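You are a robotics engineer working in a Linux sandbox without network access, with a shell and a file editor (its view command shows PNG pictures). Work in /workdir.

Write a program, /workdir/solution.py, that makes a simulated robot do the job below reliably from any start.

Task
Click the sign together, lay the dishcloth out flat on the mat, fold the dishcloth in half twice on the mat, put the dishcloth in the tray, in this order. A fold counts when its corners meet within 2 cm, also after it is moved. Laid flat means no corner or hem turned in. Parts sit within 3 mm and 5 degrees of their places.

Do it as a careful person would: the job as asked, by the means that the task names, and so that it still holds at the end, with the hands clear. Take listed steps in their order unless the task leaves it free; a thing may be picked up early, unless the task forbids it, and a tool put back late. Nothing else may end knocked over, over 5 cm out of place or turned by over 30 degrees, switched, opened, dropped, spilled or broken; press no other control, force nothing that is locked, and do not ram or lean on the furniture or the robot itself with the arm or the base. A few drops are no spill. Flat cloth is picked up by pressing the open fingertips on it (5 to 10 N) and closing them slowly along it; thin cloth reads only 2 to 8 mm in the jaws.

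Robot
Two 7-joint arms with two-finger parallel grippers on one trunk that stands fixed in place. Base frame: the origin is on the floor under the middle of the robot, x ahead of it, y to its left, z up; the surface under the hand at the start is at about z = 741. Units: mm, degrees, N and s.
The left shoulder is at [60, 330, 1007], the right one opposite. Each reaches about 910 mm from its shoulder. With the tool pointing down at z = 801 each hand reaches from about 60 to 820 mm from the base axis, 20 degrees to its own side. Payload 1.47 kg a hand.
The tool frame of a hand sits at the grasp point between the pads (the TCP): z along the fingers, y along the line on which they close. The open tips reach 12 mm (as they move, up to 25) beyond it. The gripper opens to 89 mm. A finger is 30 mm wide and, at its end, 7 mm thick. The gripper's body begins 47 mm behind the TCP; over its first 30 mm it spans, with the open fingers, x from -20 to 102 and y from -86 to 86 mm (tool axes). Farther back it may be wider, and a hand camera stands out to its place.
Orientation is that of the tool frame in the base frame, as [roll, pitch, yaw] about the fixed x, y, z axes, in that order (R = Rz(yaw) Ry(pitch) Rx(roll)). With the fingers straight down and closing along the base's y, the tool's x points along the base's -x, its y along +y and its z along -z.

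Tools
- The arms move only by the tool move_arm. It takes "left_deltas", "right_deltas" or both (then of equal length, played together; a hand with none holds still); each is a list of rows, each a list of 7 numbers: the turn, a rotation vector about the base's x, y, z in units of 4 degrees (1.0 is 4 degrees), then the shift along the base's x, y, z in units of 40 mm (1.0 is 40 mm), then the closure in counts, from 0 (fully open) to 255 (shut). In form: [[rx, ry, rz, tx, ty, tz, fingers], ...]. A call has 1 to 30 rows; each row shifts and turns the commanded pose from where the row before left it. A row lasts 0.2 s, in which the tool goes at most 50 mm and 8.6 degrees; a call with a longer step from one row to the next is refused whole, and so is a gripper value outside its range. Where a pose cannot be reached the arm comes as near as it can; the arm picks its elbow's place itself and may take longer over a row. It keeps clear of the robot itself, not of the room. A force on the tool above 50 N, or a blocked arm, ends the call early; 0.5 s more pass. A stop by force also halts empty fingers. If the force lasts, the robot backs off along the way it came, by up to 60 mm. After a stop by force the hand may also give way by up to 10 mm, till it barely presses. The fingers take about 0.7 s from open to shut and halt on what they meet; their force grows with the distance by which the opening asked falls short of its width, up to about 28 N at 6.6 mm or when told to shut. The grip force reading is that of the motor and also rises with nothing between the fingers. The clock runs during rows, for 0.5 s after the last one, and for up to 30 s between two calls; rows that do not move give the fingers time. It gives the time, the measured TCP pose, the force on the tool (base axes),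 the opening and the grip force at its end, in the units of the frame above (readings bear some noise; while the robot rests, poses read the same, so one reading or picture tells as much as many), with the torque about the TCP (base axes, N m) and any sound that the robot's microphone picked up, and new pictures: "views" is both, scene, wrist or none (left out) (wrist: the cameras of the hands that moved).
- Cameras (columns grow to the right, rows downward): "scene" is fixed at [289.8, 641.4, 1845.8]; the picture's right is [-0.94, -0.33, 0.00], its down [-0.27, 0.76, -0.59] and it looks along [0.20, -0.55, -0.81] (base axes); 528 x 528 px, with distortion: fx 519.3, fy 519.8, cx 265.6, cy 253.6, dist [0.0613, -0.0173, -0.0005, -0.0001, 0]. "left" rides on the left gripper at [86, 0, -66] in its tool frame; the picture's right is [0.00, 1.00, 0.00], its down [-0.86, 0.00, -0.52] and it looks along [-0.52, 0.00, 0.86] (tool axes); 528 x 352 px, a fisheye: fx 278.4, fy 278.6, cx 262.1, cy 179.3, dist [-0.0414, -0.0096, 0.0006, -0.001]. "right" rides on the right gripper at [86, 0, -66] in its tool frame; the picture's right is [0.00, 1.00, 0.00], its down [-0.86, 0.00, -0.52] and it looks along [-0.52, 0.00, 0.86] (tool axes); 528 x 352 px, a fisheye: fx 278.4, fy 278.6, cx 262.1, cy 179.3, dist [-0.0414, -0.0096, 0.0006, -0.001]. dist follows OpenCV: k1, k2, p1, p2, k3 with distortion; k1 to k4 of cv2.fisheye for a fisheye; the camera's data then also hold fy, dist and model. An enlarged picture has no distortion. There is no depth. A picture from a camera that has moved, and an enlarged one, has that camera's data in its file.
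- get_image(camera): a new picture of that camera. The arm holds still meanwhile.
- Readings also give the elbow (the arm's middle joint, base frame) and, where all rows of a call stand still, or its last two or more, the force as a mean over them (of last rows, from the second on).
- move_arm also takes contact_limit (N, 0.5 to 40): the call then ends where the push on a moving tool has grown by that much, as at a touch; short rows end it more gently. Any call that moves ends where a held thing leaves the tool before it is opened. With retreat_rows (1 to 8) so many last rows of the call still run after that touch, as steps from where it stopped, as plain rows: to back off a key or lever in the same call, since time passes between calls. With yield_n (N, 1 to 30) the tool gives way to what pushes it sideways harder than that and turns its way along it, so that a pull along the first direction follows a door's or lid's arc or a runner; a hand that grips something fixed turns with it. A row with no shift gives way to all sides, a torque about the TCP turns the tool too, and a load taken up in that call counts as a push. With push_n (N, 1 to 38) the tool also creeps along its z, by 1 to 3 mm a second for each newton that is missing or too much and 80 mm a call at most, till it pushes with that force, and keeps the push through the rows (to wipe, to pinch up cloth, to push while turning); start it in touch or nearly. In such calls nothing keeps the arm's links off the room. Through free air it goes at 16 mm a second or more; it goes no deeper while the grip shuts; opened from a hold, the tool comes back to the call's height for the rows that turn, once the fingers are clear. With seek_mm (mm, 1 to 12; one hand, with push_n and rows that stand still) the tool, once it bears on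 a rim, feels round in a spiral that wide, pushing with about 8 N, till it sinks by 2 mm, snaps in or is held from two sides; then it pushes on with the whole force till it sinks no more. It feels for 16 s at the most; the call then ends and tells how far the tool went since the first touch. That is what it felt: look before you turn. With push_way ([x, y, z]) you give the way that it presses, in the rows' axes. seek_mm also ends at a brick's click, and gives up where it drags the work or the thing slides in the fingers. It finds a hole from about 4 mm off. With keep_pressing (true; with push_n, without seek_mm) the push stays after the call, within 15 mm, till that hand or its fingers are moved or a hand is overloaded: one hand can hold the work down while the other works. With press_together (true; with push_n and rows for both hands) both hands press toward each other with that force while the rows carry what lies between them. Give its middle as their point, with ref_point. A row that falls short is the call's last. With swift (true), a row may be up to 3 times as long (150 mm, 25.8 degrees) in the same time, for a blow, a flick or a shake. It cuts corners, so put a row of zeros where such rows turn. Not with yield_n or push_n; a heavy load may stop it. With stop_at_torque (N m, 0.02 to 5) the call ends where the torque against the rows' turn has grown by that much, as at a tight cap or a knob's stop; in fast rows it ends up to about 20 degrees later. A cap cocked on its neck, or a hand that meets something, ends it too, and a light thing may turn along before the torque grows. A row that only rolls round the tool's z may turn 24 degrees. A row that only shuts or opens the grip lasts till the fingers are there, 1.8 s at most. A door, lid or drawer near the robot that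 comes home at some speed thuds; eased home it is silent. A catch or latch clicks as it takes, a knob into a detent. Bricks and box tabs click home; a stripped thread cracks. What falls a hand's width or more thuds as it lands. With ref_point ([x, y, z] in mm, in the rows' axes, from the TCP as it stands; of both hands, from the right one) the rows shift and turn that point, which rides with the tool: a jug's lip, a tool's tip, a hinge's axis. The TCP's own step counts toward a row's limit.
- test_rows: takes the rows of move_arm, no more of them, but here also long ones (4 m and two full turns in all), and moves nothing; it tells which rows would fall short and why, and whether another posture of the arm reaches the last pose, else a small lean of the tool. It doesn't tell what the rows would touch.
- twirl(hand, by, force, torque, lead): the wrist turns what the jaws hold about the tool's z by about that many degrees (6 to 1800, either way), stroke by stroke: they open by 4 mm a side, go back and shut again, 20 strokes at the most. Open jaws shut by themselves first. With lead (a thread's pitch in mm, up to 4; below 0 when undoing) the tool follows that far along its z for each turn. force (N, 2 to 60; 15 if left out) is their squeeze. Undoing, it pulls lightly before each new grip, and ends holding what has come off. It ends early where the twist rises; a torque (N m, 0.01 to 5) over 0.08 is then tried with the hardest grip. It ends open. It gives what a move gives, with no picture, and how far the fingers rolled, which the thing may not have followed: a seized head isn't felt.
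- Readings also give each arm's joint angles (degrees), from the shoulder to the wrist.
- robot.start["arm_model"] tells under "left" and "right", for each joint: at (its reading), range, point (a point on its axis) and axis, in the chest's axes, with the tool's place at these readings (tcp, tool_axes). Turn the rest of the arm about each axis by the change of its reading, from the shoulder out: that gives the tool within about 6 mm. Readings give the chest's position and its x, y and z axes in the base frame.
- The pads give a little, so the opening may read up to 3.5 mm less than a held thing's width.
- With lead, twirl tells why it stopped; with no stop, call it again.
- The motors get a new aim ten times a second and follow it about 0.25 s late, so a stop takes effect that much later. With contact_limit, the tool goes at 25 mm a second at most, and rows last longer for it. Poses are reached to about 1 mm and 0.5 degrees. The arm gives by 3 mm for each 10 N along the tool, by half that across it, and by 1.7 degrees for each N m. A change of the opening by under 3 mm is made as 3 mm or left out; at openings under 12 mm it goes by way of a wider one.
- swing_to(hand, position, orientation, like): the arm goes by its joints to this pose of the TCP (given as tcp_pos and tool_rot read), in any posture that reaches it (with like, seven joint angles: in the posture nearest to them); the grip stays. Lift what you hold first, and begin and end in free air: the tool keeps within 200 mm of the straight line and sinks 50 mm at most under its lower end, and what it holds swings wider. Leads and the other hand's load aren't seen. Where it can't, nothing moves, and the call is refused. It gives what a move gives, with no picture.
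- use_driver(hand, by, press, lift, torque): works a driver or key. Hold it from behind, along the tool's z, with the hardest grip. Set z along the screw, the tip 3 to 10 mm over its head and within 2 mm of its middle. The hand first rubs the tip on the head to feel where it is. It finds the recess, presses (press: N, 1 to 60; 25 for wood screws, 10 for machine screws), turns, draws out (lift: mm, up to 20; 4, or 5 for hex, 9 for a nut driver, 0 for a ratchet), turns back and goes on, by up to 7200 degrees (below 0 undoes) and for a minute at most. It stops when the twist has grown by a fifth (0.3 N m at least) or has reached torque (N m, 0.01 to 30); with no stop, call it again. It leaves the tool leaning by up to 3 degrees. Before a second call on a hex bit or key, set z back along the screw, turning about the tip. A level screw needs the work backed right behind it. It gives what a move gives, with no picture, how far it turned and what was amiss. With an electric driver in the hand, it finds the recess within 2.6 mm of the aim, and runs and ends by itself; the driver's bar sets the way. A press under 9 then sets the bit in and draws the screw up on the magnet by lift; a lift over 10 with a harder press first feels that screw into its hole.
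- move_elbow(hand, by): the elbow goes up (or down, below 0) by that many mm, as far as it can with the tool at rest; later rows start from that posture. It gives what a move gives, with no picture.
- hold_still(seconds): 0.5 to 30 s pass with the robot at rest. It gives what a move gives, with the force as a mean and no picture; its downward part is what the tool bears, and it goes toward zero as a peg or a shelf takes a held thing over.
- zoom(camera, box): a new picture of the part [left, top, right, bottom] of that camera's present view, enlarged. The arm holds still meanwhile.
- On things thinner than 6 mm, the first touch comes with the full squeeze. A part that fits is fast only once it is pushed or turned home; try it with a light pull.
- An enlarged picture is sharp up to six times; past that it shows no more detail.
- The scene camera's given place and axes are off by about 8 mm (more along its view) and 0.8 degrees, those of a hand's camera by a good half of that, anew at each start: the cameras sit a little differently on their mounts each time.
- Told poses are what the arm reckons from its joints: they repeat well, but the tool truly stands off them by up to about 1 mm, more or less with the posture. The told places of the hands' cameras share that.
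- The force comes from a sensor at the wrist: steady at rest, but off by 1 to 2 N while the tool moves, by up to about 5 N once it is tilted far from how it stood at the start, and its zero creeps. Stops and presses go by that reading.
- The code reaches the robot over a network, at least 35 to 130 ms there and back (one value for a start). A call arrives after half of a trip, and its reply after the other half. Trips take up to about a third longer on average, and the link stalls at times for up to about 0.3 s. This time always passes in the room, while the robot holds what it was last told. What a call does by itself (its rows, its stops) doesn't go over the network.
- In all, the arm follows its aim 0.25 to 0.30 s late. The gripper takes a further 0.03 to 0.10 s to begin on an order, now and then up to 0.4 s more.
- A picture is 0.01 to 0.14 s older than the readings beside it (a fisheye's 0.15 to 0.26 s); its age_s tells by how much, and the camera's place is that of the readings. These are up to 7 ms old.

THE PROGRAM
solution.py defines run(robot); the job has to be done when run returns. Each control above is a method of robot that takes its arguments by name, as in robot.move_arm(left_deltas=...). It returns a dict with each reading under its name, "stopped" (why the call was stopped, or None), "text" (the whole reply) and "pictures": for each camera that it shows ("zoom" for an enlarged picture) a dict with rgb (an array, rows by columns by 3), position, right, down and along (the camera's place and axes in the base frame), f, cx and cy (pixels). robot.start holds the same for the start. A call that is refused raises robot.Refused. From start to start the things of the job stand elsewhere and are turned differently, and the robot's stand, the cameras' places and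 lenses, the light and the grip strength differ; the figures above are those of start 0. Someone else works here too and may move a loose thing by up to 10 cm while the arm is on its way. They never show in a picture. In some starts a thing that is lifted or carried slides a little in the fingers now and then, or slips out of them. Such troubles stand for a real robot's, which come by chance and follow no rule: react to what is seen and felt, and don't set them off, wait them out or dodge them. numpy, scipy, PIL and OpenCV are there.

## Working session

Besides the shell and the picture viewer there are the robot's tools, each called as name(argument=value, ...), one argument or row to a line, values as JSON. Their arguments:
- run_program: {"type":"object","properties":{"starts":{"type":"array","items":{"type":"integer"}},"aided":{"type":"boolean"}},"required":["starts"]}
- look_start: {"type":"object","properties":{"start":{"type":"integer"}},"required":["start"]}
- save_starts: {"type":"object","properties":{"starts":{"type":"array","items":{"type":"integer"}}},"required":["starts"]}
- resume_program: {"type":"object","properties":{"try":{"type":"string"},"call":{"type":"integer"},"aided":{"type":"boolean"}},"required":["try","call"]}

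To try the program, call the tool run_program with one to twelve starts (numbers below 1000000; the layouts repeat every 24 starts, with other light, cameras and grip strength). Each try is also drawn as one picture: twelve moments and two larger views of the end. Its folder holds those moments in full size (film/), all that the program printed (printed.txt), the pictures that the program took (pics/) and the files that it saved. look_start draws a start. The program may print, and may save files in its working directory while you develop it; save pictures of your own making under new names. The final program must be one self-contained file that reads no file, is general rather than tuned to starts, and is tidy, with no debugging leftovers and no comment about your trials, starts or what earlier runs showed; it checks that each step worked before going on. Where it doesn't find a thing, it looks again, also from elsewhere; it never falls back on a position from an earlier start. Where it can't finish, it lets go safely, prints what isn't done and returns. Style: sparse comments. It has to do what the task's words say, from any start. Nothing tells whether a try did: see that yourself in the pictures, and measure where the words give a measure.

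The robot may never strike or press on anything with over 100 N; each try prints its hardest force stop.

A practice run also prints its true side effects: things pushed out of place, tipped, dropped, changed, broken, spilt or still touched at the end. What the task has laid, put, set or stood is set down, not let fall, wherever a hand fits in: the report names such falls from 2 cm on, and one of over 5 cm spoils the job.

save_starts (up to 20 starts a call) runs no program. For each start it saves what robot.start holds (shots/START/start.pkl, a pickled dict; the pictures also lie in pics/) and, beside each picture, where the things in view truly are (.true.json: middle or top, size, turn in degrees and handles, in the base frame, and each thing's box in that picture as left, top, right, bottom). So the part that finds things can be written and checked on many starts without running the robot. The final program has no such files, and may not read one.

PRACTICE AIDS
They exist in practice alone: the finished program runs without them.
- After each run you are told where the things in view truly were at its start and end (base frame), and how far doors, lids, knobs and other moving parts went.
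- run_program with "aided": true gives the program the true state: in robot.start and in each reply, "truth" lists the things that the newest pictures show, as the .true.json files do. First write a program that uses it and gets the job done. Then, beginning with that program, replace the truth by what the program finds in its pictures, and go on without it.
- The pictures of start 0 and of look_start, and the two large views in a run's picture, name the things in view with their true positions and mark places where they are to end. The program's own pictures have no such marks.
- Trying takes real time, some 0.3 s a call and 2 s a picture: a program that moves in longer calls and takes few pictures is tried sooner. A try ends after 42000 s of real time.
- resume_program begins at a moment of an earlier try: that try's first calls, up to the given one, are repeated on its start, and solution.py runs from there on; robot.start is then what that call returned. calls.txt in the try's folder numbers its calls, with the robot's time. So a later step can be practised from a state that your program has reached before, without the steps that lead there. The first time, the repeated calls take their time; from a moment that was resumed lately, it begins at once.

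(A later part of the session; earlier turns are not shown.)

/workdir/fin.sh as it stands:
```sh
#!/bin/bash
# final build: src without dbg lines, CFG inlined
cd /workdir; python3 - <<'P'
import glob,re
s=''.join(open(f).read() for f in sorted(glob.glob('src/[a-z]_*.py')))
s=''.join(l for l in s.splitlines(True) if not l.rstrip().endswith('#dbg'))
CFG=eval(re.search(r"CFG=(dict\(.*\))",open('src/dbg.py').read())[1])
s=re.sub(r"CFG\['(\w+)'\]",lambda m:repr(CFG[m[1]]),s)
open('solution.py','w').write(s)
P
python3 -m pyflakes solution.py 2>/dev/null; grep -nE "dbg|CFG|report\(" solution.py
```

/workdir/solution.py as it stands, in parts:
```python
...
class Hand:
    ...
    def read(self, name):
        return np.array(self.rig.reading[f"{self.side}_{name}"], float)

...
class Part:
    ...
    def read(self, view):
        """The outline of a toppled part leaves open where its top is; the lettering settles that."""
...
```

View /workdir/tmp/a.png

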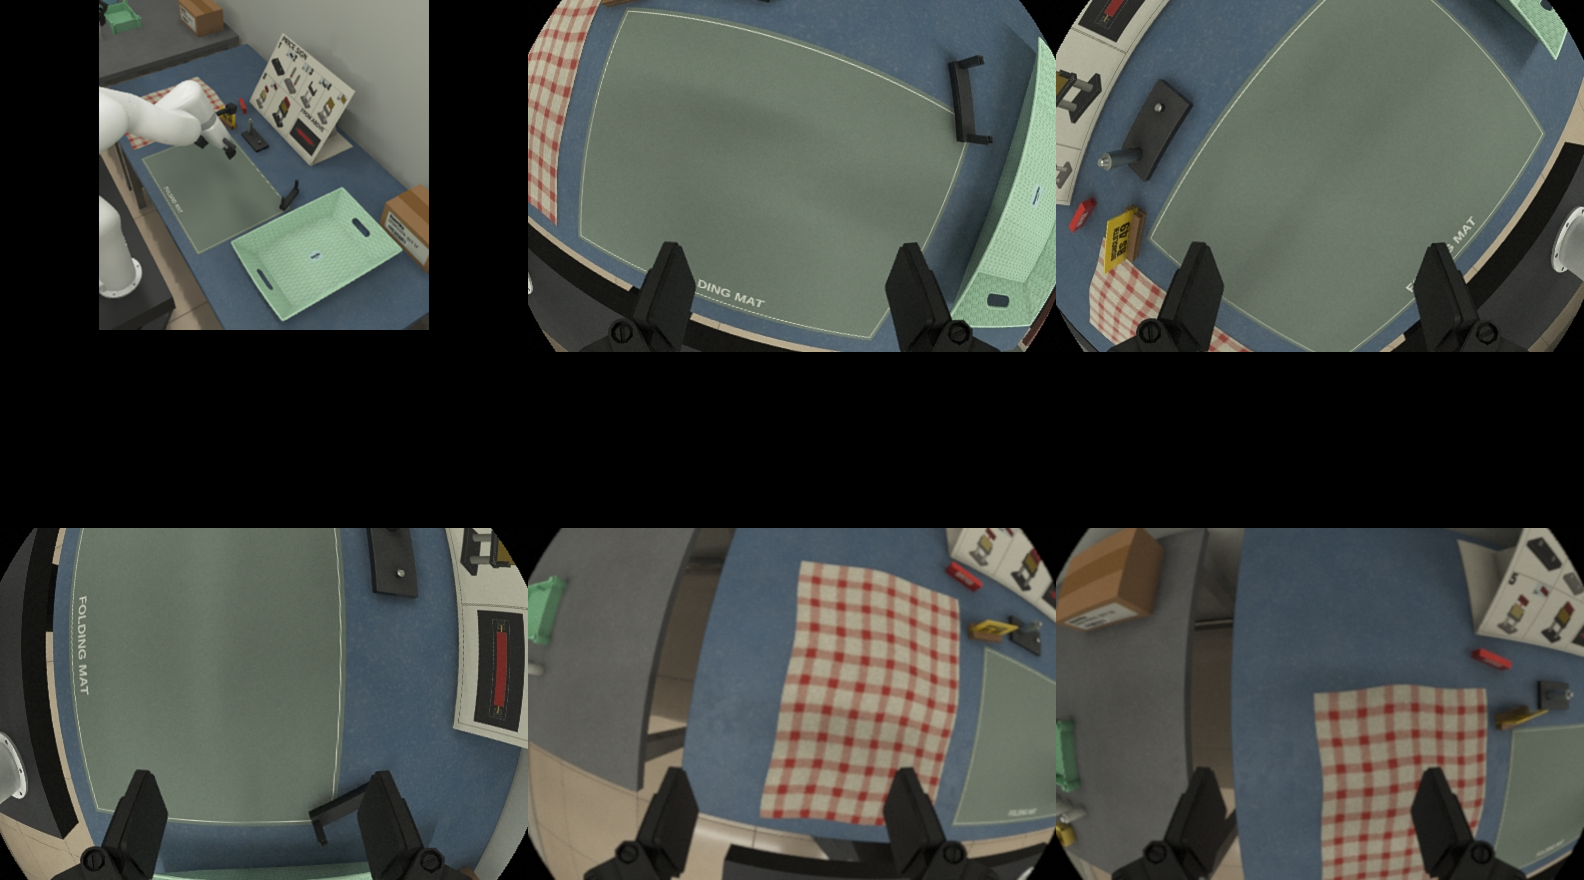

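```bash
cd /workdir; ./fin.sh; wc -l solution.py; grep -n -E "dbg|CFG|truth|open\(" solution.py | head; python3 -c "import ast;ast.parse(open('solution.py').read())"; python3 -m pyflakes solution.py 2>/dev/null | head; cp solution.py tmp/final_197.py; cp -r src tmp/src_197; cat src/i_fold.py
```

```text
2638 solution.py


# ---------------------------------------------------------------- folding

END_BITE = 44


def ease(n):
    return (1 - cos(180 * ramp(n))) / 2


def strip_place(rig):
    """Place and direction for the first fold: in easy reach, pointing at the tray, and so far from it that a hand gets at its end."""
    first = rig.mat[0] + X * np.clip(530 - rig.mat[0][0], -30, 30)
    yaw = np.clip(bearing(first - X * 22 - tray_goal(rig.tray, first)), 78, 102)
    places = first + np.outer(range(-10, 91, 5), Y)
    shapes = rig.right.shape(places - heading(yaw) * 188 + Z * tip(52), np.tile(tool(yaw - 90), (len(places), 1, 1)), 52)
    return places[np.minimum(rig.clearance(shapes, floor=False), 12).argmax()], yaw


def tray_goal(tray, p):
    """The point on the tray's long axis, near its middle, that is best reached from p."""
    return tray.centre + tray.R[:, 0] * np.clip((p - tray.centre) @ tray.R[:, 0], -65, 65)


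def fold_track(p, R, middle, goal, way, twist, hang=151):
    """Lifts the cloth till it hangs and lays it down, dragging the hem at first so that it trails."""
    lay = polyline([(-hang - 30, hang), (-hang - 15, hang - 20), (60 - hang, hang - 50), (-3, 11), (-2, 10)], 16)
    top = goal - way * (hang + 30)
    centres = ([(middle + Z * hang * t, 0) for t in (0, *ramp(12))]
               + [(middle + (top - middle) * t + Z * hang, t) for t in (*ease(14), 1, 1, 1)]
               + [(goal + way * d + Z * z, 1) for d, z in (*lay, (0, 7))])
    return [(centre + turn(Z, twist * t) @ (p - middle), turn(Z, twist * t) @ R) for centre, t in centres]


def bear_on(hands, push):
    """Presses the open fingertips down and rolls each tool till both its fingers bear alike."""
    idle = [(hand.force, hand.torque) for hand in hands]
    tools = [hand.aim_R for hand in hands]
    for rows in (8, 5, 5, 5, 5):
        together(hands, [[(None, R, None)] * rows for R in tools], push_n=push, push_way=DOWN)
        axes, levers = [np.cross(R[:, 1], Z) for R in tools], []
        for hand, (force, torque), axis in zip(hands, idle, axes):
            load = hand.force - force
            levers.append((1000 * (hand.torque - torque) @ axis - tip(hand.opening) * load @ hand.R[:, 1]) / max(load[2], 3))
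        dbg2('level', np.round(levers))  #dbg
        if np.abs(levers).max() < 4:
            break
        tools = [turn(axis, np.clip(lever, -35, 35) * push / 260) @ R for axis, lever, R in zip(axes, levers, tools)]


def pinch(hands, opening):
    together(hands, [[(None, None, None)] * 3] * len(hands))
    bear_on(hands, 8)
    closing = [(None, None, opening * (1 - t)) for t in ramp(10)] + [(None, None, 0)] * 2
    together(hands, [closing] * len(hands), push_n=8, push_way=DOWN)
    dbg2('pinch', [float(hand.width) for hand in hands])  #dbg
    if min(hand.width for hand in hands) < 1.2:
        together(hands, [[(hand.aim_p + Z * 6, None, w) for w in (20, 40, 50, 50)] for hand in hands])
        rise(hands)
        raise Failed("the cloth was not pinched")


def fold_lengthwise(rig, cloth, place, yaw):
    """Pinches both ends of the middle line, lifts the cloth till it hangs double and lays it down toward the robot."""
    ends = (cloth.corners[1] + cloth.corners[2]) / 2, (cloth.corners[0] + cloth.corners[3]) / 2
    middle, along = (ends[0] + ends[1]) / 2, unit(ends[0] - ends[1])
    way, choices = heading(yaw + 90), []
    for hand, end in zip(rig.hands, ends):
        p = end - along * hand.sign * 22 + Z * tip(50)
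        tracks = [fold_track(p, tool(bearing(along) + spin), middle, place + way * 70, way, yaw - bearing(along)) for spin in (0, 180)]
        choices.append(stances(hand, tracks, 50, marks=12))
    pair = best_pair(*choices)
    hands = approach(pair, 50)
    pinch(hands, 50)
    together(hands, [[(p, R, None) for p, R in stance.track[1:]] for stance in pair])
    dbg2('held', [float(h.width) for h in hands])  #dbg
    together(hands, [[(hand.aim_p + way * w / 2, None, w) for w in (10, 20, 30, 40, 50, 50)] for hand in hands])
    rise(hands)


def scoop(stance, outward, bite, thickness):
    """Takes all layers at an edge: one finger holds them down while the other, bearing on the mat, sweeps them up."""
    hand, opening, R, axis = stance.hand, bite + 8, stance.track[0][1], np.cross(outward, Z)
    roll, push = np.degrees(thickness / (opening + 7)), 11
    approach([stance], opening)
    hand.play(hand.line(R=turn(axis, -roll) @ R) + [(None, None, None)] * 3)
    force, torque = hand.force, hand.torque
    for _ in range(5):
        together([hand], [[(None, turn(axis, -roll) @ R, None)] * 6], push_n=push)
        load = hand.force - force
        miss = 0.08 * (opening + 7) - (1000 * (hand.torque - torque) @ axis - tip(opening) * load @ outward) / max(load[2], 3)
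        dbg2('miss %.1f roll %.2f' % (miss, roll), hand.p, load)  #dbg
        if abs(miss) < 4:
            break
        roll += np.clip(miss, -20, 20) * push / 220
    start = hand.aim_p
    sweep = [(start - outward * opening / 2 * t, turn(axis, -roll - 2.2 * t) @ R, opening * (1 - t)) for t in ramp(10)]
    together([hand], [sweep + [(None, None, 0)] * 6], push_n=push)
    low = hand.aim_p
    w = float(hand.width)  #dbg
    together([hand], [hand.line(low + Z * 30 - outward * 3, R, step=8) + [(None, None, None)] * 2])
    dbg('scoop', w, float(hand.width))  #dbg
    if not 2.65 < hand.width < 20:
        together([hand], [hand.line(low + Z * 10, step=8) + [(low + Z * 10 + outward * w / 2, None, w) for w in range(14, 85, 14)]])
        rise([hand])
        raise Failed("not all layers of the cloth were taken")


def flip_track(p, R, along, goal, pull):
    """Draws the scooped end back and carries it over; there one finger stays put while the end unrolls, then brushes over it."""
    lifted = p + along * (END_BITE / 2 + 7) + Z * 30
    begin = lifted - along * (pull + min(21, 3 * pull))
    end = goal - along * (END_BITE + CFG['d1']) + Z * (16 + tip(0))
    drag = [lifted + (begin - lifted) * t for t in ease(8)]
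    arc = [begin + (end - begin) * s + Z * 120 * sin(180 * t) for s, t in zip(ease(28), ramp(28))]
    release = [end + along * w / 2 for w in (12, 20, 30, 40, 50, 60, 70, 70)]
    brush = [end + along * (35 + d) - Z * z for d, z in polyline([(0, 0), (10, 9), (42, 9), (54, 0)], 9)]
    return [(q, R) for q in (p, *drag, *arc, *release, *brush)]


def far_end(hand, place):
    """The strip's left end, which the camera of the lifting hand sees near the given place."""
    stub = Cloth(bare_chart(hand.rig, [hand.eye.wide()], place[1] - 110), (110, 141))
    dbg('far', hand.side, round(float(stub.match), 2), stub.yaw, fmt(stub.end(1) - place))  #dbg
    return stub.end(1) if stub.match > 0.6 and norm(stub.end(1) - place) < 30 else place


def fold_across(rig, strip):
    """Scoops up the right end, draws the strip onto the mat and turns that end over onto the other; returns where the cloth then lies."""
    along, across, end = strip.R[:, 0], strip.R[:, 1], strip.end(1)
    p = strip.end(-1) + along * (END_BITE / 2 - 4) + Z * (tip(END_BITE + 8) + 2)
    for pull in np.clip((end - rig.mat[0]) @ along - 193, 0, 70) * np.array([1, 0.85, 0.7, 0.4, 0]):
        tracks = [flip_track(p, tool(bearing(along) + spin), along, end - along * pull, pull) for spin in (90, -90)]
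        choices = [stance for hand in rig.hands for stance in stances(hand, tracks, END_BITE + 8, marks=16)]
        if choices:
            break
    stance = easiest(choices)
    hand, end = stance.hand, end - along * pull
    scoop(stance, -along, END_BITE, 2.2)
    overrun = np.interp(hand.width, (4.3, 5, 6.2, 8, 9), (9, 4, 0, 0, 8))  # a thin pleat or a bunched end unrolls farther
    together([hand], [[(p, R, None) for p, R in stance.track[1:23]]])
    QUIETLY(laid, rig, 'top %.0f' % pull, np.cross(Z, along), along)  #dbg
    shift = along * ((far_end(hand, end) - end) @ along - overrun) + across * (0.14 * pull - 5)
    openings = [None] * 14 + [12, 20, 30, 40, 50, 60] + [70] * 20
    rows = [(p + shift * min(1, i / 8), R, w) for i, ((p, R), w) in enumerate(zip(stance.track[23:], openings))]
    for phase in (rows[:14], rows[14:22], rows[22:]):
        together([hand], [phase])
        QUIETLY(laid, rig, {id(rows[0]): 'down', id(rows[14]): 'open'}.get(id(phase[0]), 'brushed'), np.cross(Z, along), along)  #dbg
    rise([hand])
    return end + shift - along * 100


def spine(quarter):
    """The middle of the second crease, in the cloth's frame."""
    return np.array([quarter.edge(0, -1, -3, 25), -3])


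def pat(rig, quarter, local, push):
    """Presses the shut fingertips on a place of the folded cloth, which flattens its bends there."""
    p = quarter.point(local) + Z * (tip(0) + 22)
    tracks = [[(p - Z * down, tool(quarter.yaw + spin)) for down in (0, 18)] for spin in (90, -90)]
    hands = approach([easiest([stance for hand in rig.hands for stance in stances(hand, tracks, 0, marks=2)])], 0)
    together(hands, [hands[0].line(p - Z * 12, step=3)])
    together(hands, [[(None, None, None)] * 12], push_n=push, push_way=DOWN)
    rise(hands)


def smooth(rig, quarter):
    """Flattens the corners, which the grip has left bent, and the spine, where the next grip goes."""
    pat(rig, quarter, quarter.corner((1, -1)) + (-14, 14), 6)
    pat(rig, quarter, spine(quarter) + (7, 0), 8)


# ---------------------------------------------------------------- putting the cloth away

def see_tray(rig):
    """Places the tray afresh and returns a chart of it."""
    rig.left.park()
    tray = rig.tray
    views = [view for d in (-70, 70) for view in look_down(rig.right, at(tray.centre, TABLE) + tray.R[:, 0] * d)]
    views = views or look_down(rig.right, at(tray.centre, TABLE) + (-60, 90, 0))
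    if not views:
        raise Failed("no camera can be brought over the tray")
    find_tray(rig, Chart(views))
    return Chart(views, rig.tray.centre - (210, 130, 0), rig.tray.centre + (210, 130, 0))


def ways_over(tray, p, outward):
    """Tracks that draw the cloth by its spine over the tray's rim and lay it on the floor behind.

    On the way the fingers point ahead, which leaves the top layer slack, so that the rim does not shift it.
    """
    across = tray.R[:, 1]
    goal = tray_goal(tray, p)
    ahead, length = unit(at(goal - p, 0)), norm(at(goal - p, 0))
    rim = length - 137 / abs(ahead @ across)
    way = polyline([(0, 30), (max(5, rim - 130), 35), (max(10, rim - 50), 105), (rim + 130, 105), (length + 75, 40), (length + 72, 24)], 12)
    for spin, lean in itertools.product((90, -90), (36, 28, 20, 12)):
        R, axis, twist = tool(bearing(outward) + spin), np.cross(Z, ahead), wrap(bearing(ahead) - bearing(outward))
        track = []
        leans = np.r_[-22 * np.minimum(1, np.arange(1, len(way) - 1) / 7), (lean + 22) * ramp(14) - 22]
        for i, ((s, z), leaning) in enumerate(zip([*way, *way[-1:].repeat(12, 0)], leans)):
            now = turn(axis, leaning) @ turn(Z, twist * min(1, (i + 1) / 10)) @ R
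            track.append((at(p, MAT) + ahead * s + Z * z - now[:, 2] * tip(0), now))
        parted = track[-1][0] + turn(axis, lean) @ -ahead * 14
        leaving = [(parted + ahead * 35 * t + Z * 60 * t * t, now) for t in ramp(8)]
        yield [(p, R), *track, *leaving], (45 - lean) / 3


def put_away(rig, quarter, bite):
    """Scoops up the spine, which lies toward the tray, and draws the cloth in."""
    hand, outward = rig.right, -quarter.R[:, 0]
    p = quarter.point(spine(quarter)) - outward * (bite / 2 - 4) + Z * (tip(bite + 8) + 2)
    tracks, drawbacks = zip(*ways_over(rig.tray, p - outward * (bite / 2 + 7) + Z * 30, outward))
    stance = easiest(stances(hand, [[(p, track[0][1]), *track] for track in tracks], 34, np.array(drawbacks), 24))
    dbg2('way', stance.cost.round(1), stance.track[-1][1][:, 2], 'heading %.0f' % bearing(stance.track[-9][0] - p))  #dbg
    scoop(stance, outward, bite, 3.4)
    rows = [(p, R, None) for p, R in stance.track[2:]]
    laid(rig, 's', np.cross(outward, Z), -outward)  #dbg
    together([hand], [rows[:-8]])
    QUIETLY(laid, rig, 'c', np.cross(outward, Z), -outward)  #dbg
    up = hand.aim_R[:, 1] * np.sign(hand.aim_R[2, 1])
    together([hand], [[(hand.aim_p + up * (w - 6) / 2, None, w) for w in (14, 22, 34, 34)] + rows[-8:]])
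    rise([hand])
    hand.move(at(rig.tray.centre, 960), tool(bearing(hand.aim_R[:, 0])))


def straighten(rig, laid):
    """Strokes the top sheet toward the open end, which pulls out any twist that it got on the way."""
    hand, opening = rig.right, 70
    way = [laid.point((60 + d, -12)) + Z * (12 + tip(opening)) for d in range(9)]
    stance = easiest(stances(hand, [[(p, tool(laid.yaw + spin)) for p in way] for spin in (0, 180)], opening))
    approach([stance], opening)
    together([hand], [[(None, None, None)] * 3])
    bear_on([hand], 3)
    together([hand], [[(at(p, hand.aim_p[2]), None, None) for p in way]], push_n=3, push_way=DOWN)
    rise([hand])
```

```bash
cd /workdir; cat src/h_cloth.py; cat src/j_main.py
```

```text
# ---------------------------------------------------------------- seeing the cloth

OPEN, HALF, QUARTER = (400, 282), (400, 141), (200, 141)
CORNERS = np.array([(-1, -1), (1, -1), (1, 1), (-1, 1)])


class Cloth:
    """The cloth's outline as a rectangle of the given size; x runs along it, to the left or away from the robot."""

    def __init__(self, chart, size):
        fabric, ground = chart.layer("cloth", MAT + 1), sum(chart.layer(shade, MAT + 1) for shade in ("mat", "table", "tray"))
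        ground = np.minimum(ground, 1)
        mask = largest(grown(grown(grown(fabric > 0.5, 3), -8), 5))
        self.size, self.spots = np.array(size, float), np.c_[chart.grid[mask], np.full(mask.sum(), MAT)]
        self.match, self.p, self.yaw = chart.slab(np.float32(mask) - ground, size, range(-44, 136, 4))
        fall = np.dstack(np.gradient(cv2.GaussianBlur(np.float32(mask), (0, 0), 1.5)))
        rim = mask & ~grown(mask, -CELL) & grown(ground > 0.5, 8)
        self.rim = (chart.grid[rim] - unit(fall[rim] + 1e-9) * CELL / 2 - self.p[:2]) @ self.R[:2, :2]
        self.corners = np.array([self.point(self.corner(signs)) for signs in CORNERS])

    R = property(lambda self: turn(Z, self.yaw))
    area = property(lambda self: len(self.spots) * CELL ** 2)
    widths = property(lambda self: norm(self.corners[[0, 1]] - self.corners[[3, 2]]))

    @property
    def warp(self):
        """How far the worst corner lies from that of a true rectangle."""
        ideal, seen = (CORNERS * self.size / 2) @ (1, 1j), (self.corners - self.corners.mean(0)) @ (1, 1j, 0)
        return np.abs(seen - ideal * np.exp(1j * np.angle(np.vdot(ideal, seen)))).max()

    def is_neat(self, match=0.88):
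        return self.match > match and 0.9 < self.area / self.size.prod() < 1.15

    def point(self, local):
        return at(self.p + self.R[:, :2] @ local, MAT)

    def edge(self, axis, sign, place, reach=40):
        """Where the outline crosses this axis on this side, at a place along the other axis."""
        across, along = self.rim[:, axis], self.rim[:, 1 - axis]
        near = ((np.abs(across - sign * self.size[axis] / 2) < 25) & (np.abs(along - place) < reach)
                & (np.abs(along) < self.size[1 - axis] / 2 - 14))
        if near.sum() < 8:
            return sign * self.size[axis] / 2
        return least_squares(lambda v: v[0] + v[1] * (along[near] - place) - across[near],
                             (np.median(across[near]), 0), loss="soft_l1").x[0]

    def end(self, sign):
        """The middle of one end of the folded cloth, reckoned from the crease."""
        across = self.edge(1, 1, sign * (self.size[0] / 2 - 35)) - CFG['a']
        return self.point((self.edge(0, sign, across, 25), across))

    def corner(self, signs):
        return np.array([self.edge(axis, signs[axis], signs[1 - axis] * self.size[1 - axis] / 2, 90) for axis in (0, 1)])

    def trace_corners(self, yaw):
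        """Takes the outline's own tips for those corners that a rectangle at about this angle misses."""
        tips = self.spots[(self.spots @ turn(Z, yaw)[:, :2] @ CORNERS.T).argmax(0)]
        self.corners = np.where(norm(self.corners - tips)[:, None] < 16, self.corners, tips)

    def twist(self, i, yaw):
        """How far a corner points away from where it would in a flat cloth at this angle; nothing if that is little."""
        around = self.spots[norm(self.spots - self.corners[i]) < 90]
        twist = wrap(bearing(self.corners[i] - around.mean(0)) - bearing(CORNERS[i]) - yaw)
        return twist * (abs(twist) > 12)


def look_down(hand, place):
    """A list with a wide picture of this place from above; it is empty if the hand cannot get there."""
    spots = hand.eye.vantages(place, (0, hand.outward(place)), (31, 40, 50), (400,), 12)
    hand.grip(89)
    for spot in sorted(spots, key=lambda spot: spot[3] + 10 * spot[1][2, 2] + 4 * abs(spot[1][1, 0]))[:2]:
        with contextlib.suppress(Failed):
            hand.go(*spot[:3])
            return [hand.eye.wide()]
    return []


def bare_chart(rig, views, rightmost=-np.inf):
    if not views:
        raise Failed("no camera can be brought over the cloth")
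    chart = Chart(views, np.maximum(rig.low - 12, (-np.inf, rightmost)), rig.high)
    mask_known(rig, chart)
    return chart


def see_cloth(rig, centre, size):
    """Measures the cloth in a picture by each hand."""
    views = []
    for hand in rig.hands:
        hand.other.park()
        views += look_down(hand, centre + Y * hand.sign * size[0] / 5)
    return Cloth(bare_chart(rig, views), size)


# ---------------------------------------------------------------- laying the cloth out

Stance = collections.namedtuple("Stance", "cost hand track posture bodies")


def lead(R):
    """The way back from a touch: straight up, or along the tool if that leans far."""
    return np.where(R[..., 2:, 2] < -0.9, Z, -R[..., 2])


def stances(hand, tracks, opening, drawbacks=0, marks=7, ignore=(), least=4):
    """Those tracks of poses that the arm can follow, the easiest first."""
    marks = np.linspace(0, len(tracks[0]) - 1, marks).astype(int)
    p, R = (np.array([[track[i][k] for track in tracks] for i in marks]) for k in (0, 1))
    first, worst = hand.chain.postures(p[0] + lead(R[0]) * 60, R[0])
    q, bodies = first, []
    for pose in zip(p, R):
        q, strain = hand.chain.solve(*pose, q, relax=6)
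        worst = np.maximum(worst, strain)
        bodies.append(hand.body(q, opening))
    bodies = np.stack(bodies, 1)
    gap = hand.rig.clearance(np.concatenate([hand.body(first, opening)[:, None], bodies], 1), ignore, floor=False).min(1)
    cost = worst + np.maximum(0, 25 - gap) / 3 + drawbacks
    return [Stance(cost[i], hand, tracks[i], first[i], bodies[i]) for i in cost.argsort() if worst[i] < 15 and gap[i] > least]


def easiest(choices):
    if not choices:
        raise Failed("the hand cannot reach the cloth")
    return min(choices, key=lambda stance: stance.cost)


def best_pair(lefts, rights, apart=45):
    """The easiest two stances in which the arms keep apart."""
    for pair in sorted(itertools.product(lefts, rights), key=lambda pair: pair[0].cost + pair[1].cost)[:1500]:
        a, b = (stance.bodies[:, stance.bodies[0, :, 3] > 10] for stance in pair)
        if (norm(a[:, :, None, :3] - b[:, None, :, :3]) - a[:, :, None, 3] - b[:, None, :, 3]).min() > apart:
            return pair
    raise Failed("the hands cannot reach the cloth")


def together(hands, tracks, **options):
    """Plays the tracks to their ends; cloth that merely brushes past open fingers is no reason to stop."""
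    rig = hands[0].rig
    while tracks[0]:
        stopped = rig.play(dict(zip(hands, tracks)), **options)
        if stopped and ("left the tool" not in stopped or all(track[0][2] is None and hand.opening == 0
                                                              for hand, track in zip(hands, tracks))):
            raise Failed(stopped)
        tracks = [track[max(1, rig.rows_played - 2 * bool(stopped)):] for track in tracks]


def approach(chosen, opening):
    """Brings the hands to just above the beginnings of their tracks."""
    hands = [stance.hand for stance in chosen]
    order = sorted(chosen, key=lambda stance: stance.hand.sign * stance.track[0][0][1])
    order[0].hand.other.park()
    for stance in order:
        p, R = stance.track[0]
        stance.hand.grip(opening)
        stance.hand.go(p + lead(R) * 60, R, stance.posture)
    together(hands, [[(stance.track[0][0] + lead(stance.track[0][1]) * back, None, None) for back in (40, 22, 10, 5, 5)] for stance in chosen])
    return hands


def rise(hands, way=Z):
    together(hands, [[(hand.aim_p + way * back, None, None) for back in (8, 20, 40, 65, 90)] for hand in hands])


def pressings(hand, way, places):
    """Stances for pressing on one of these places of the cloth (along, across, drawback) as it goes its way."""
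    tracks, drawbacks = [], []
    for (along, across, drawback), spin, tilt in itertools.product(places, range(0, 360, 45), (0, 22)):
        tips = [at(pose, MAT) + turn(Z, pose[2]) @ (along, across, 0) for pose in way]
        tools = [tool(pose[2] + spin, tilt) for pose in way]
        if min(p[0] for p in tips) > hand.rig.low[0] + 36:
            tracks.append([(p - R[:, 2] * tip(45) + Z * 15 * sin(tilt), R) for p, R in zip(tips, tools)])
            drawbacks.append(drawback + tilt / 3)
    return stances(hand, tracks, 45, np.array(drawbacks)) if tracks else []


def slide(chosen, opening=45):
    """Draws what lies under the fingertips along."""
    hands = approach(chosen, opening)
    press = dict(push_n=6, push_way=DOWN)
    together(hands, [[(None, None, None)] * 5 for _ in hands], **press)
    together(hands, [[(at(p, stance.hand.aim_p[2]), R, None) for p, R in stance.track] for stance in chosen], **press)
    rise(hands, lead(hands[0].aim_R))


def uncover(rig):
    """Draws the cloth back from the parts, as far as it can hang over the table's edge without sliding off."""
    if rig.uncovered:
        return
    cloth = see_cloth(rig, rig.mat[0] + Y * 350, OPEN)
    report(rig, cloth, 'cover')  #dbg
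    far = (cloth.corners[1] + cloth.corners[2]) / 2
    pull = min(85, far[0] - rig.low[0] - 250)
    if pull > 20 and abs(cloth.yaw) < 40:
        way = np.linspace(at(cloth.p, cloth.yaw), at(cloth.p - X * pull, cloth.yaw), 8)
        choices = []
        for hand in rig.hands:
            sides = hand.sign * np.array([105, 75, 45])
            alongs = (rig.low[0] + 42 + pull - cloth.p[0] + sides * sin(cloth.yaw)) / cos(cloth.yaw)
            choices.append(pressings(hand, way, list(zip(alongs, sides, (0, 2, 5)))))
        slide(best_pair(*choices))
    rig.uncovered = True
    for part in rig.parts:
        part.confirmed &= norm(part.p - far) > 220


def draw_up(rig, cloth):
    """Draws a cloth that hangs far over the edge onto the table, as far as there is room; tells whether it did."""
    hem = np.linspace(cloth.point((200, -141)), cloth.point((200, 141)), 20)
    pulls = np.arange(0, 150, 5)
    hems = hem + pulls[:, None, None] * cloth.R[:, 0]
    room = (pulls * np.cumprod(rig.clearance(np.insert(hems, 3, 15, axis=2), floor=False) > 0)).max()
    pull = min(room, rig.mat[0][0] + 150 - hem[0, 0])
    dbg('draw up', room, round(pull))  #dbg
    if pull < 25 or abs(cloth.yaw) > 40:
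        return False
    way = np.linspace(at(cloth.p, cloth.yaw), at(cloth.p + cloth.R[:, 0] * pull, cloth.yaw), 10)
    places = np.array([(164, 105, 0), (164, 70, 2), (135, 105, 4), (135, 70, 6)])
    try:
        pair = best_pair(*(pressings(hand, way, places * (1, hand.sign, 1)) for hand in rig.hands))
    except Failed:
        return False
    slide(pair)
    return True


def way_round(cloth, centre, yaw):
    """Poses (x, y, yaw) that swing the cloth round its far corner, which first draws back from what stands behind."""
    corner = np.array([200, -141, 0])
    start, end = cloth.p + cloth.R @ corner, centre + turn(Z, yaw) @ corner
    way = []
    for t in np.linspace(0, 1, 2 + int((7 * abs(yaw - cloth.yaw) + norm(end - start)) / 18)):
        shares = (min(1, 2.5 * t), t * t, 0) if start[0] > end[0] else (min(1, 2.5 * t), t, 0)
        now = cloth.yaw + (yaw - cloth.yaw) * t
        way.append(at(start + (end - start) * shares - turn(Z, now) @ corner, now))
    return way


def swing_round(rig, cloth, centre, yaw):
    way = way_round(cloth, centre, yaw)
    pair = best_pair(pressings(rig.left, way, [(160, -105, 0), (125, -105, 3), (160, -60, 3), (165, -10, 6)]),
                     pressings(rig.right, way, [(along, -105, along / 15 + 11) for along in range(-135, 70, 20)]))
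    dbg('slide', [(float(s.cost.round(1)), fmt((s.track[0][0] - cloth.p) @ cloth.R)) for s in pair])  #dbg
    slide(pair)


def draw_corners(rig, cloth, pairs, shifts, yaw):
    """Shifts two corners at once, each under one hand; the first pair that the hands can reach is taken."""
    ways = []
    for i, (corner, shift) in enumerate(zip(cloth.corners, shifts)):
        now = yaw + cloth.twist(i, yaw)
        begin, end = corner - turn(Z, now)[:, :2] @ CORNERS[i] * 36, corner + turn(Z, yaw)[:, :2] @ (shift - CORNERS[i] * 36)
        ways.append(np.linspace(at(begin, now), at(end, yaw), max(8, int(norm(shifts).max() / 12))))
    for pair in pairs:
        with contextlib.suppress(Failed):
            chosen = best_pair(*(pressings(hand, ways[i], [(0, 0, 0)]) for hand, i in zip(rig.hands, pair)))
            dbg('draw', pair, fmt(shifts), 'twist', [round(cloth.twist(i, yaw)) for i in range(4)], [float(s.cost.round(1)) for s in chosen])  #dbg
            break
    else:
        raise Failed("the hands cannot reach the cloth's corners")
    slide(chosen)


def square_up(rig, cloth, centre, yaw):
    """Draws the two corners of one long edge to their places, which pulls the rest straight."""
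    misses = CORNERS * OPEN / 2 - ((cloth.corners - centre) @ turn(Z, yaw))[:, :2]
    pairs = sorted(((1, 0), (2, 3)), key=lambda pair: -sum(norm(misses[i]) + misses[i, 1] * CORNERS[i, 1] for i in pair))
    draw_corners(rig, cloth, pairs, misses + CORNERS * (2, 0), yaw)


def widen(rig, cloth, yaw):
    """Pulls the narrower end taut, which draws a pleat out."""
    pairs = ((0, 3), (3, 0)) if cloth.widths[0] < cloth.widths[1] else ((1, 2), (2, 1))
    draw_corners(rig, cloth, pairs, CORNERS * (0, (OPEN[1] - cloth.widths.min()) / 2 + 10), yaw)


def lay_out(rig, place):
    centre, yaw = rig.mat
    hem = centre + np.linspace((-141, -200, 10), (141, -200, 10), 9)
    goal = centre + Y * np.clip(35 - rig.tray.distance(hem).min(), 0, 14)
    cloth = see_cloth(rig, place, OPEN)
    report(rig, cloth, 'open')  #dbg
    if draw_up(rig, cloth):
        cloth = see_cloth(rig, place, OPEN)
        report(rig, cloth, 'open')  #dbg
    for step, warp in enumerate((6, 6, 6, 6, 7, 7, 8, 10, 12, 14)):
        if norm(cloth.spots.mean(0) - goal) > 150 or cloth.is_neat() and abs(cloth.yaw - yaw - 90) > 20:
            swing_round(rig, cloth, goal, yaw + 90)
        else:
            cloth.trace_corners(yaw + 90)
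            report(rig, cloth, 'open')  #dbg
            if (np.abs((cloth.corners - centre) @ turn(Z, yaw))[:, :2] < (160, 226)).all() and cloth.warp < warp:
                return cloth
            if step % 2 == 0 and cloth.widths.min() < 270 and cloth.warp < 30:
                widen(rig, cloth, yaw + 90)
            else:
                square_up(rig, cloth, goal, yaw + 90)
        cloth = see_cloth(rig, centre, OPEN)
    raise Hopeless("the cloth could not be laid out on the mat")


# ---------------------------------------------------------------- the job

def persist(rig, step, *arguments):
    """Runs a step, which begins by looking, until it has worked."""
    for attempt in range(3):
        try:
            return step(rig, attempt, *arguments)
        except Failed as why:
            print(f"Trying again: {why}.")
            back_off(rig)
    raise Hopeless("it failed three times")


def first_fold(rig, attempt):
    cloth = lay_out(rig, rig.mat[0] + Y * (0 if attempt else 350))
    rig.left_to_do.pop("laying the cloth out", None)
    with contextlib.suppress(Failed):
        see_tray(rig)
    place, yaw = strip_place(rig)
    dbg('place', fmt(place - rig.mat[0]), round(yaw)); ORDER[:] = [ORDER[i] for i in (1, 2, 3, 0)]  #dbg
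    fold_lengthwise(rig, cloth, place, yaw)
    return place


def second_fold(rig, attempt, place):
    strip = see_cloth(rig, place, HALF)
    report(rig, strip, 'strip')  #dbg
    if not strip.is_neat(0.88 - 0.03 * attempt):
        raise Failed("the first fold is not neat")
    return fold_across(rig, strip)


def into_tray(rig, attempt, place):
    see_tray(rig)
    quarter = see_cloth(rig, place, QUARTER)
    report(rig, quarter, 'quarter'); rig.right.eye.zoom(quarter.p, 260)  #dbg
    if not quarter.is_neat(0.88 - 0.03 * attempt):
        raise Failed("the second fold is not neat")
    smooth(rig, quarter)
    quarter = see_cloth(rig, place, QUARTER)
    report(rig, quarter, 'quarter')  #dbg
    rig.left_to_do.pop("folding the cloth", None)
    put_away(rig, quarter, 25 + 3 * attempt)


def cloth_in_tray(rig):
    laid = Cloth(see_tray(rig), QUARTER)
    report(rig, laid, 'tray'); rig.right.eye.zoom(laid.p, 300)  #dbg
    if laid.match < 0.7:
        raise Hopeless("the cloth does not lie folded in the tray")
    return laid


def check_tray(rig, attempt):
    if not attempt:
        straighten(rig, cloth_in_tray(rig))
    cloth_in_tray(rig)


def withdraw(rig):
    """Sets down whatever is still held and takes the hands away."""
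    for hand in rig.hands:
        with contextlib.suppress(Failed):
            if hand.held:
                put_aside(hand)
    for hand in rig.hands * 2:
        with contextlib.suppress(Failed):
            back_off(rig)
            hand.park()


def do_sign(rig):
    build_sign(rig)
    rig.left_to_do.pop("clicking the sign together")


def do_cloth(rig):
    place = persist(rig, first_fold)
    place = persist(rig, second_fold, place)
    persist(rig, into_tray, place)
    persist(rig, check_tray)
    rig.left_to_do.pop("putting the cloth in the tray")


def run(robot):
    rig = Rig(robot)
    rig.left_to_do = dict.fromkeys(("clicking the sign together", "laying the cloth out", "folding the cloth", "putting the cloth in the tray"))
    try:
        survey(rig)
        do_sign(rig)
        keep(rig); sign_report(rig)  #dbg
        do_cloth(rig)
    except Exception as why:
        print(f"Stopped: {why}.")
    withdraw(rig)
    print(f"Not done: {'; '.join(rig.left_to_do)}." if rig.left_to_do else "Done.")
```

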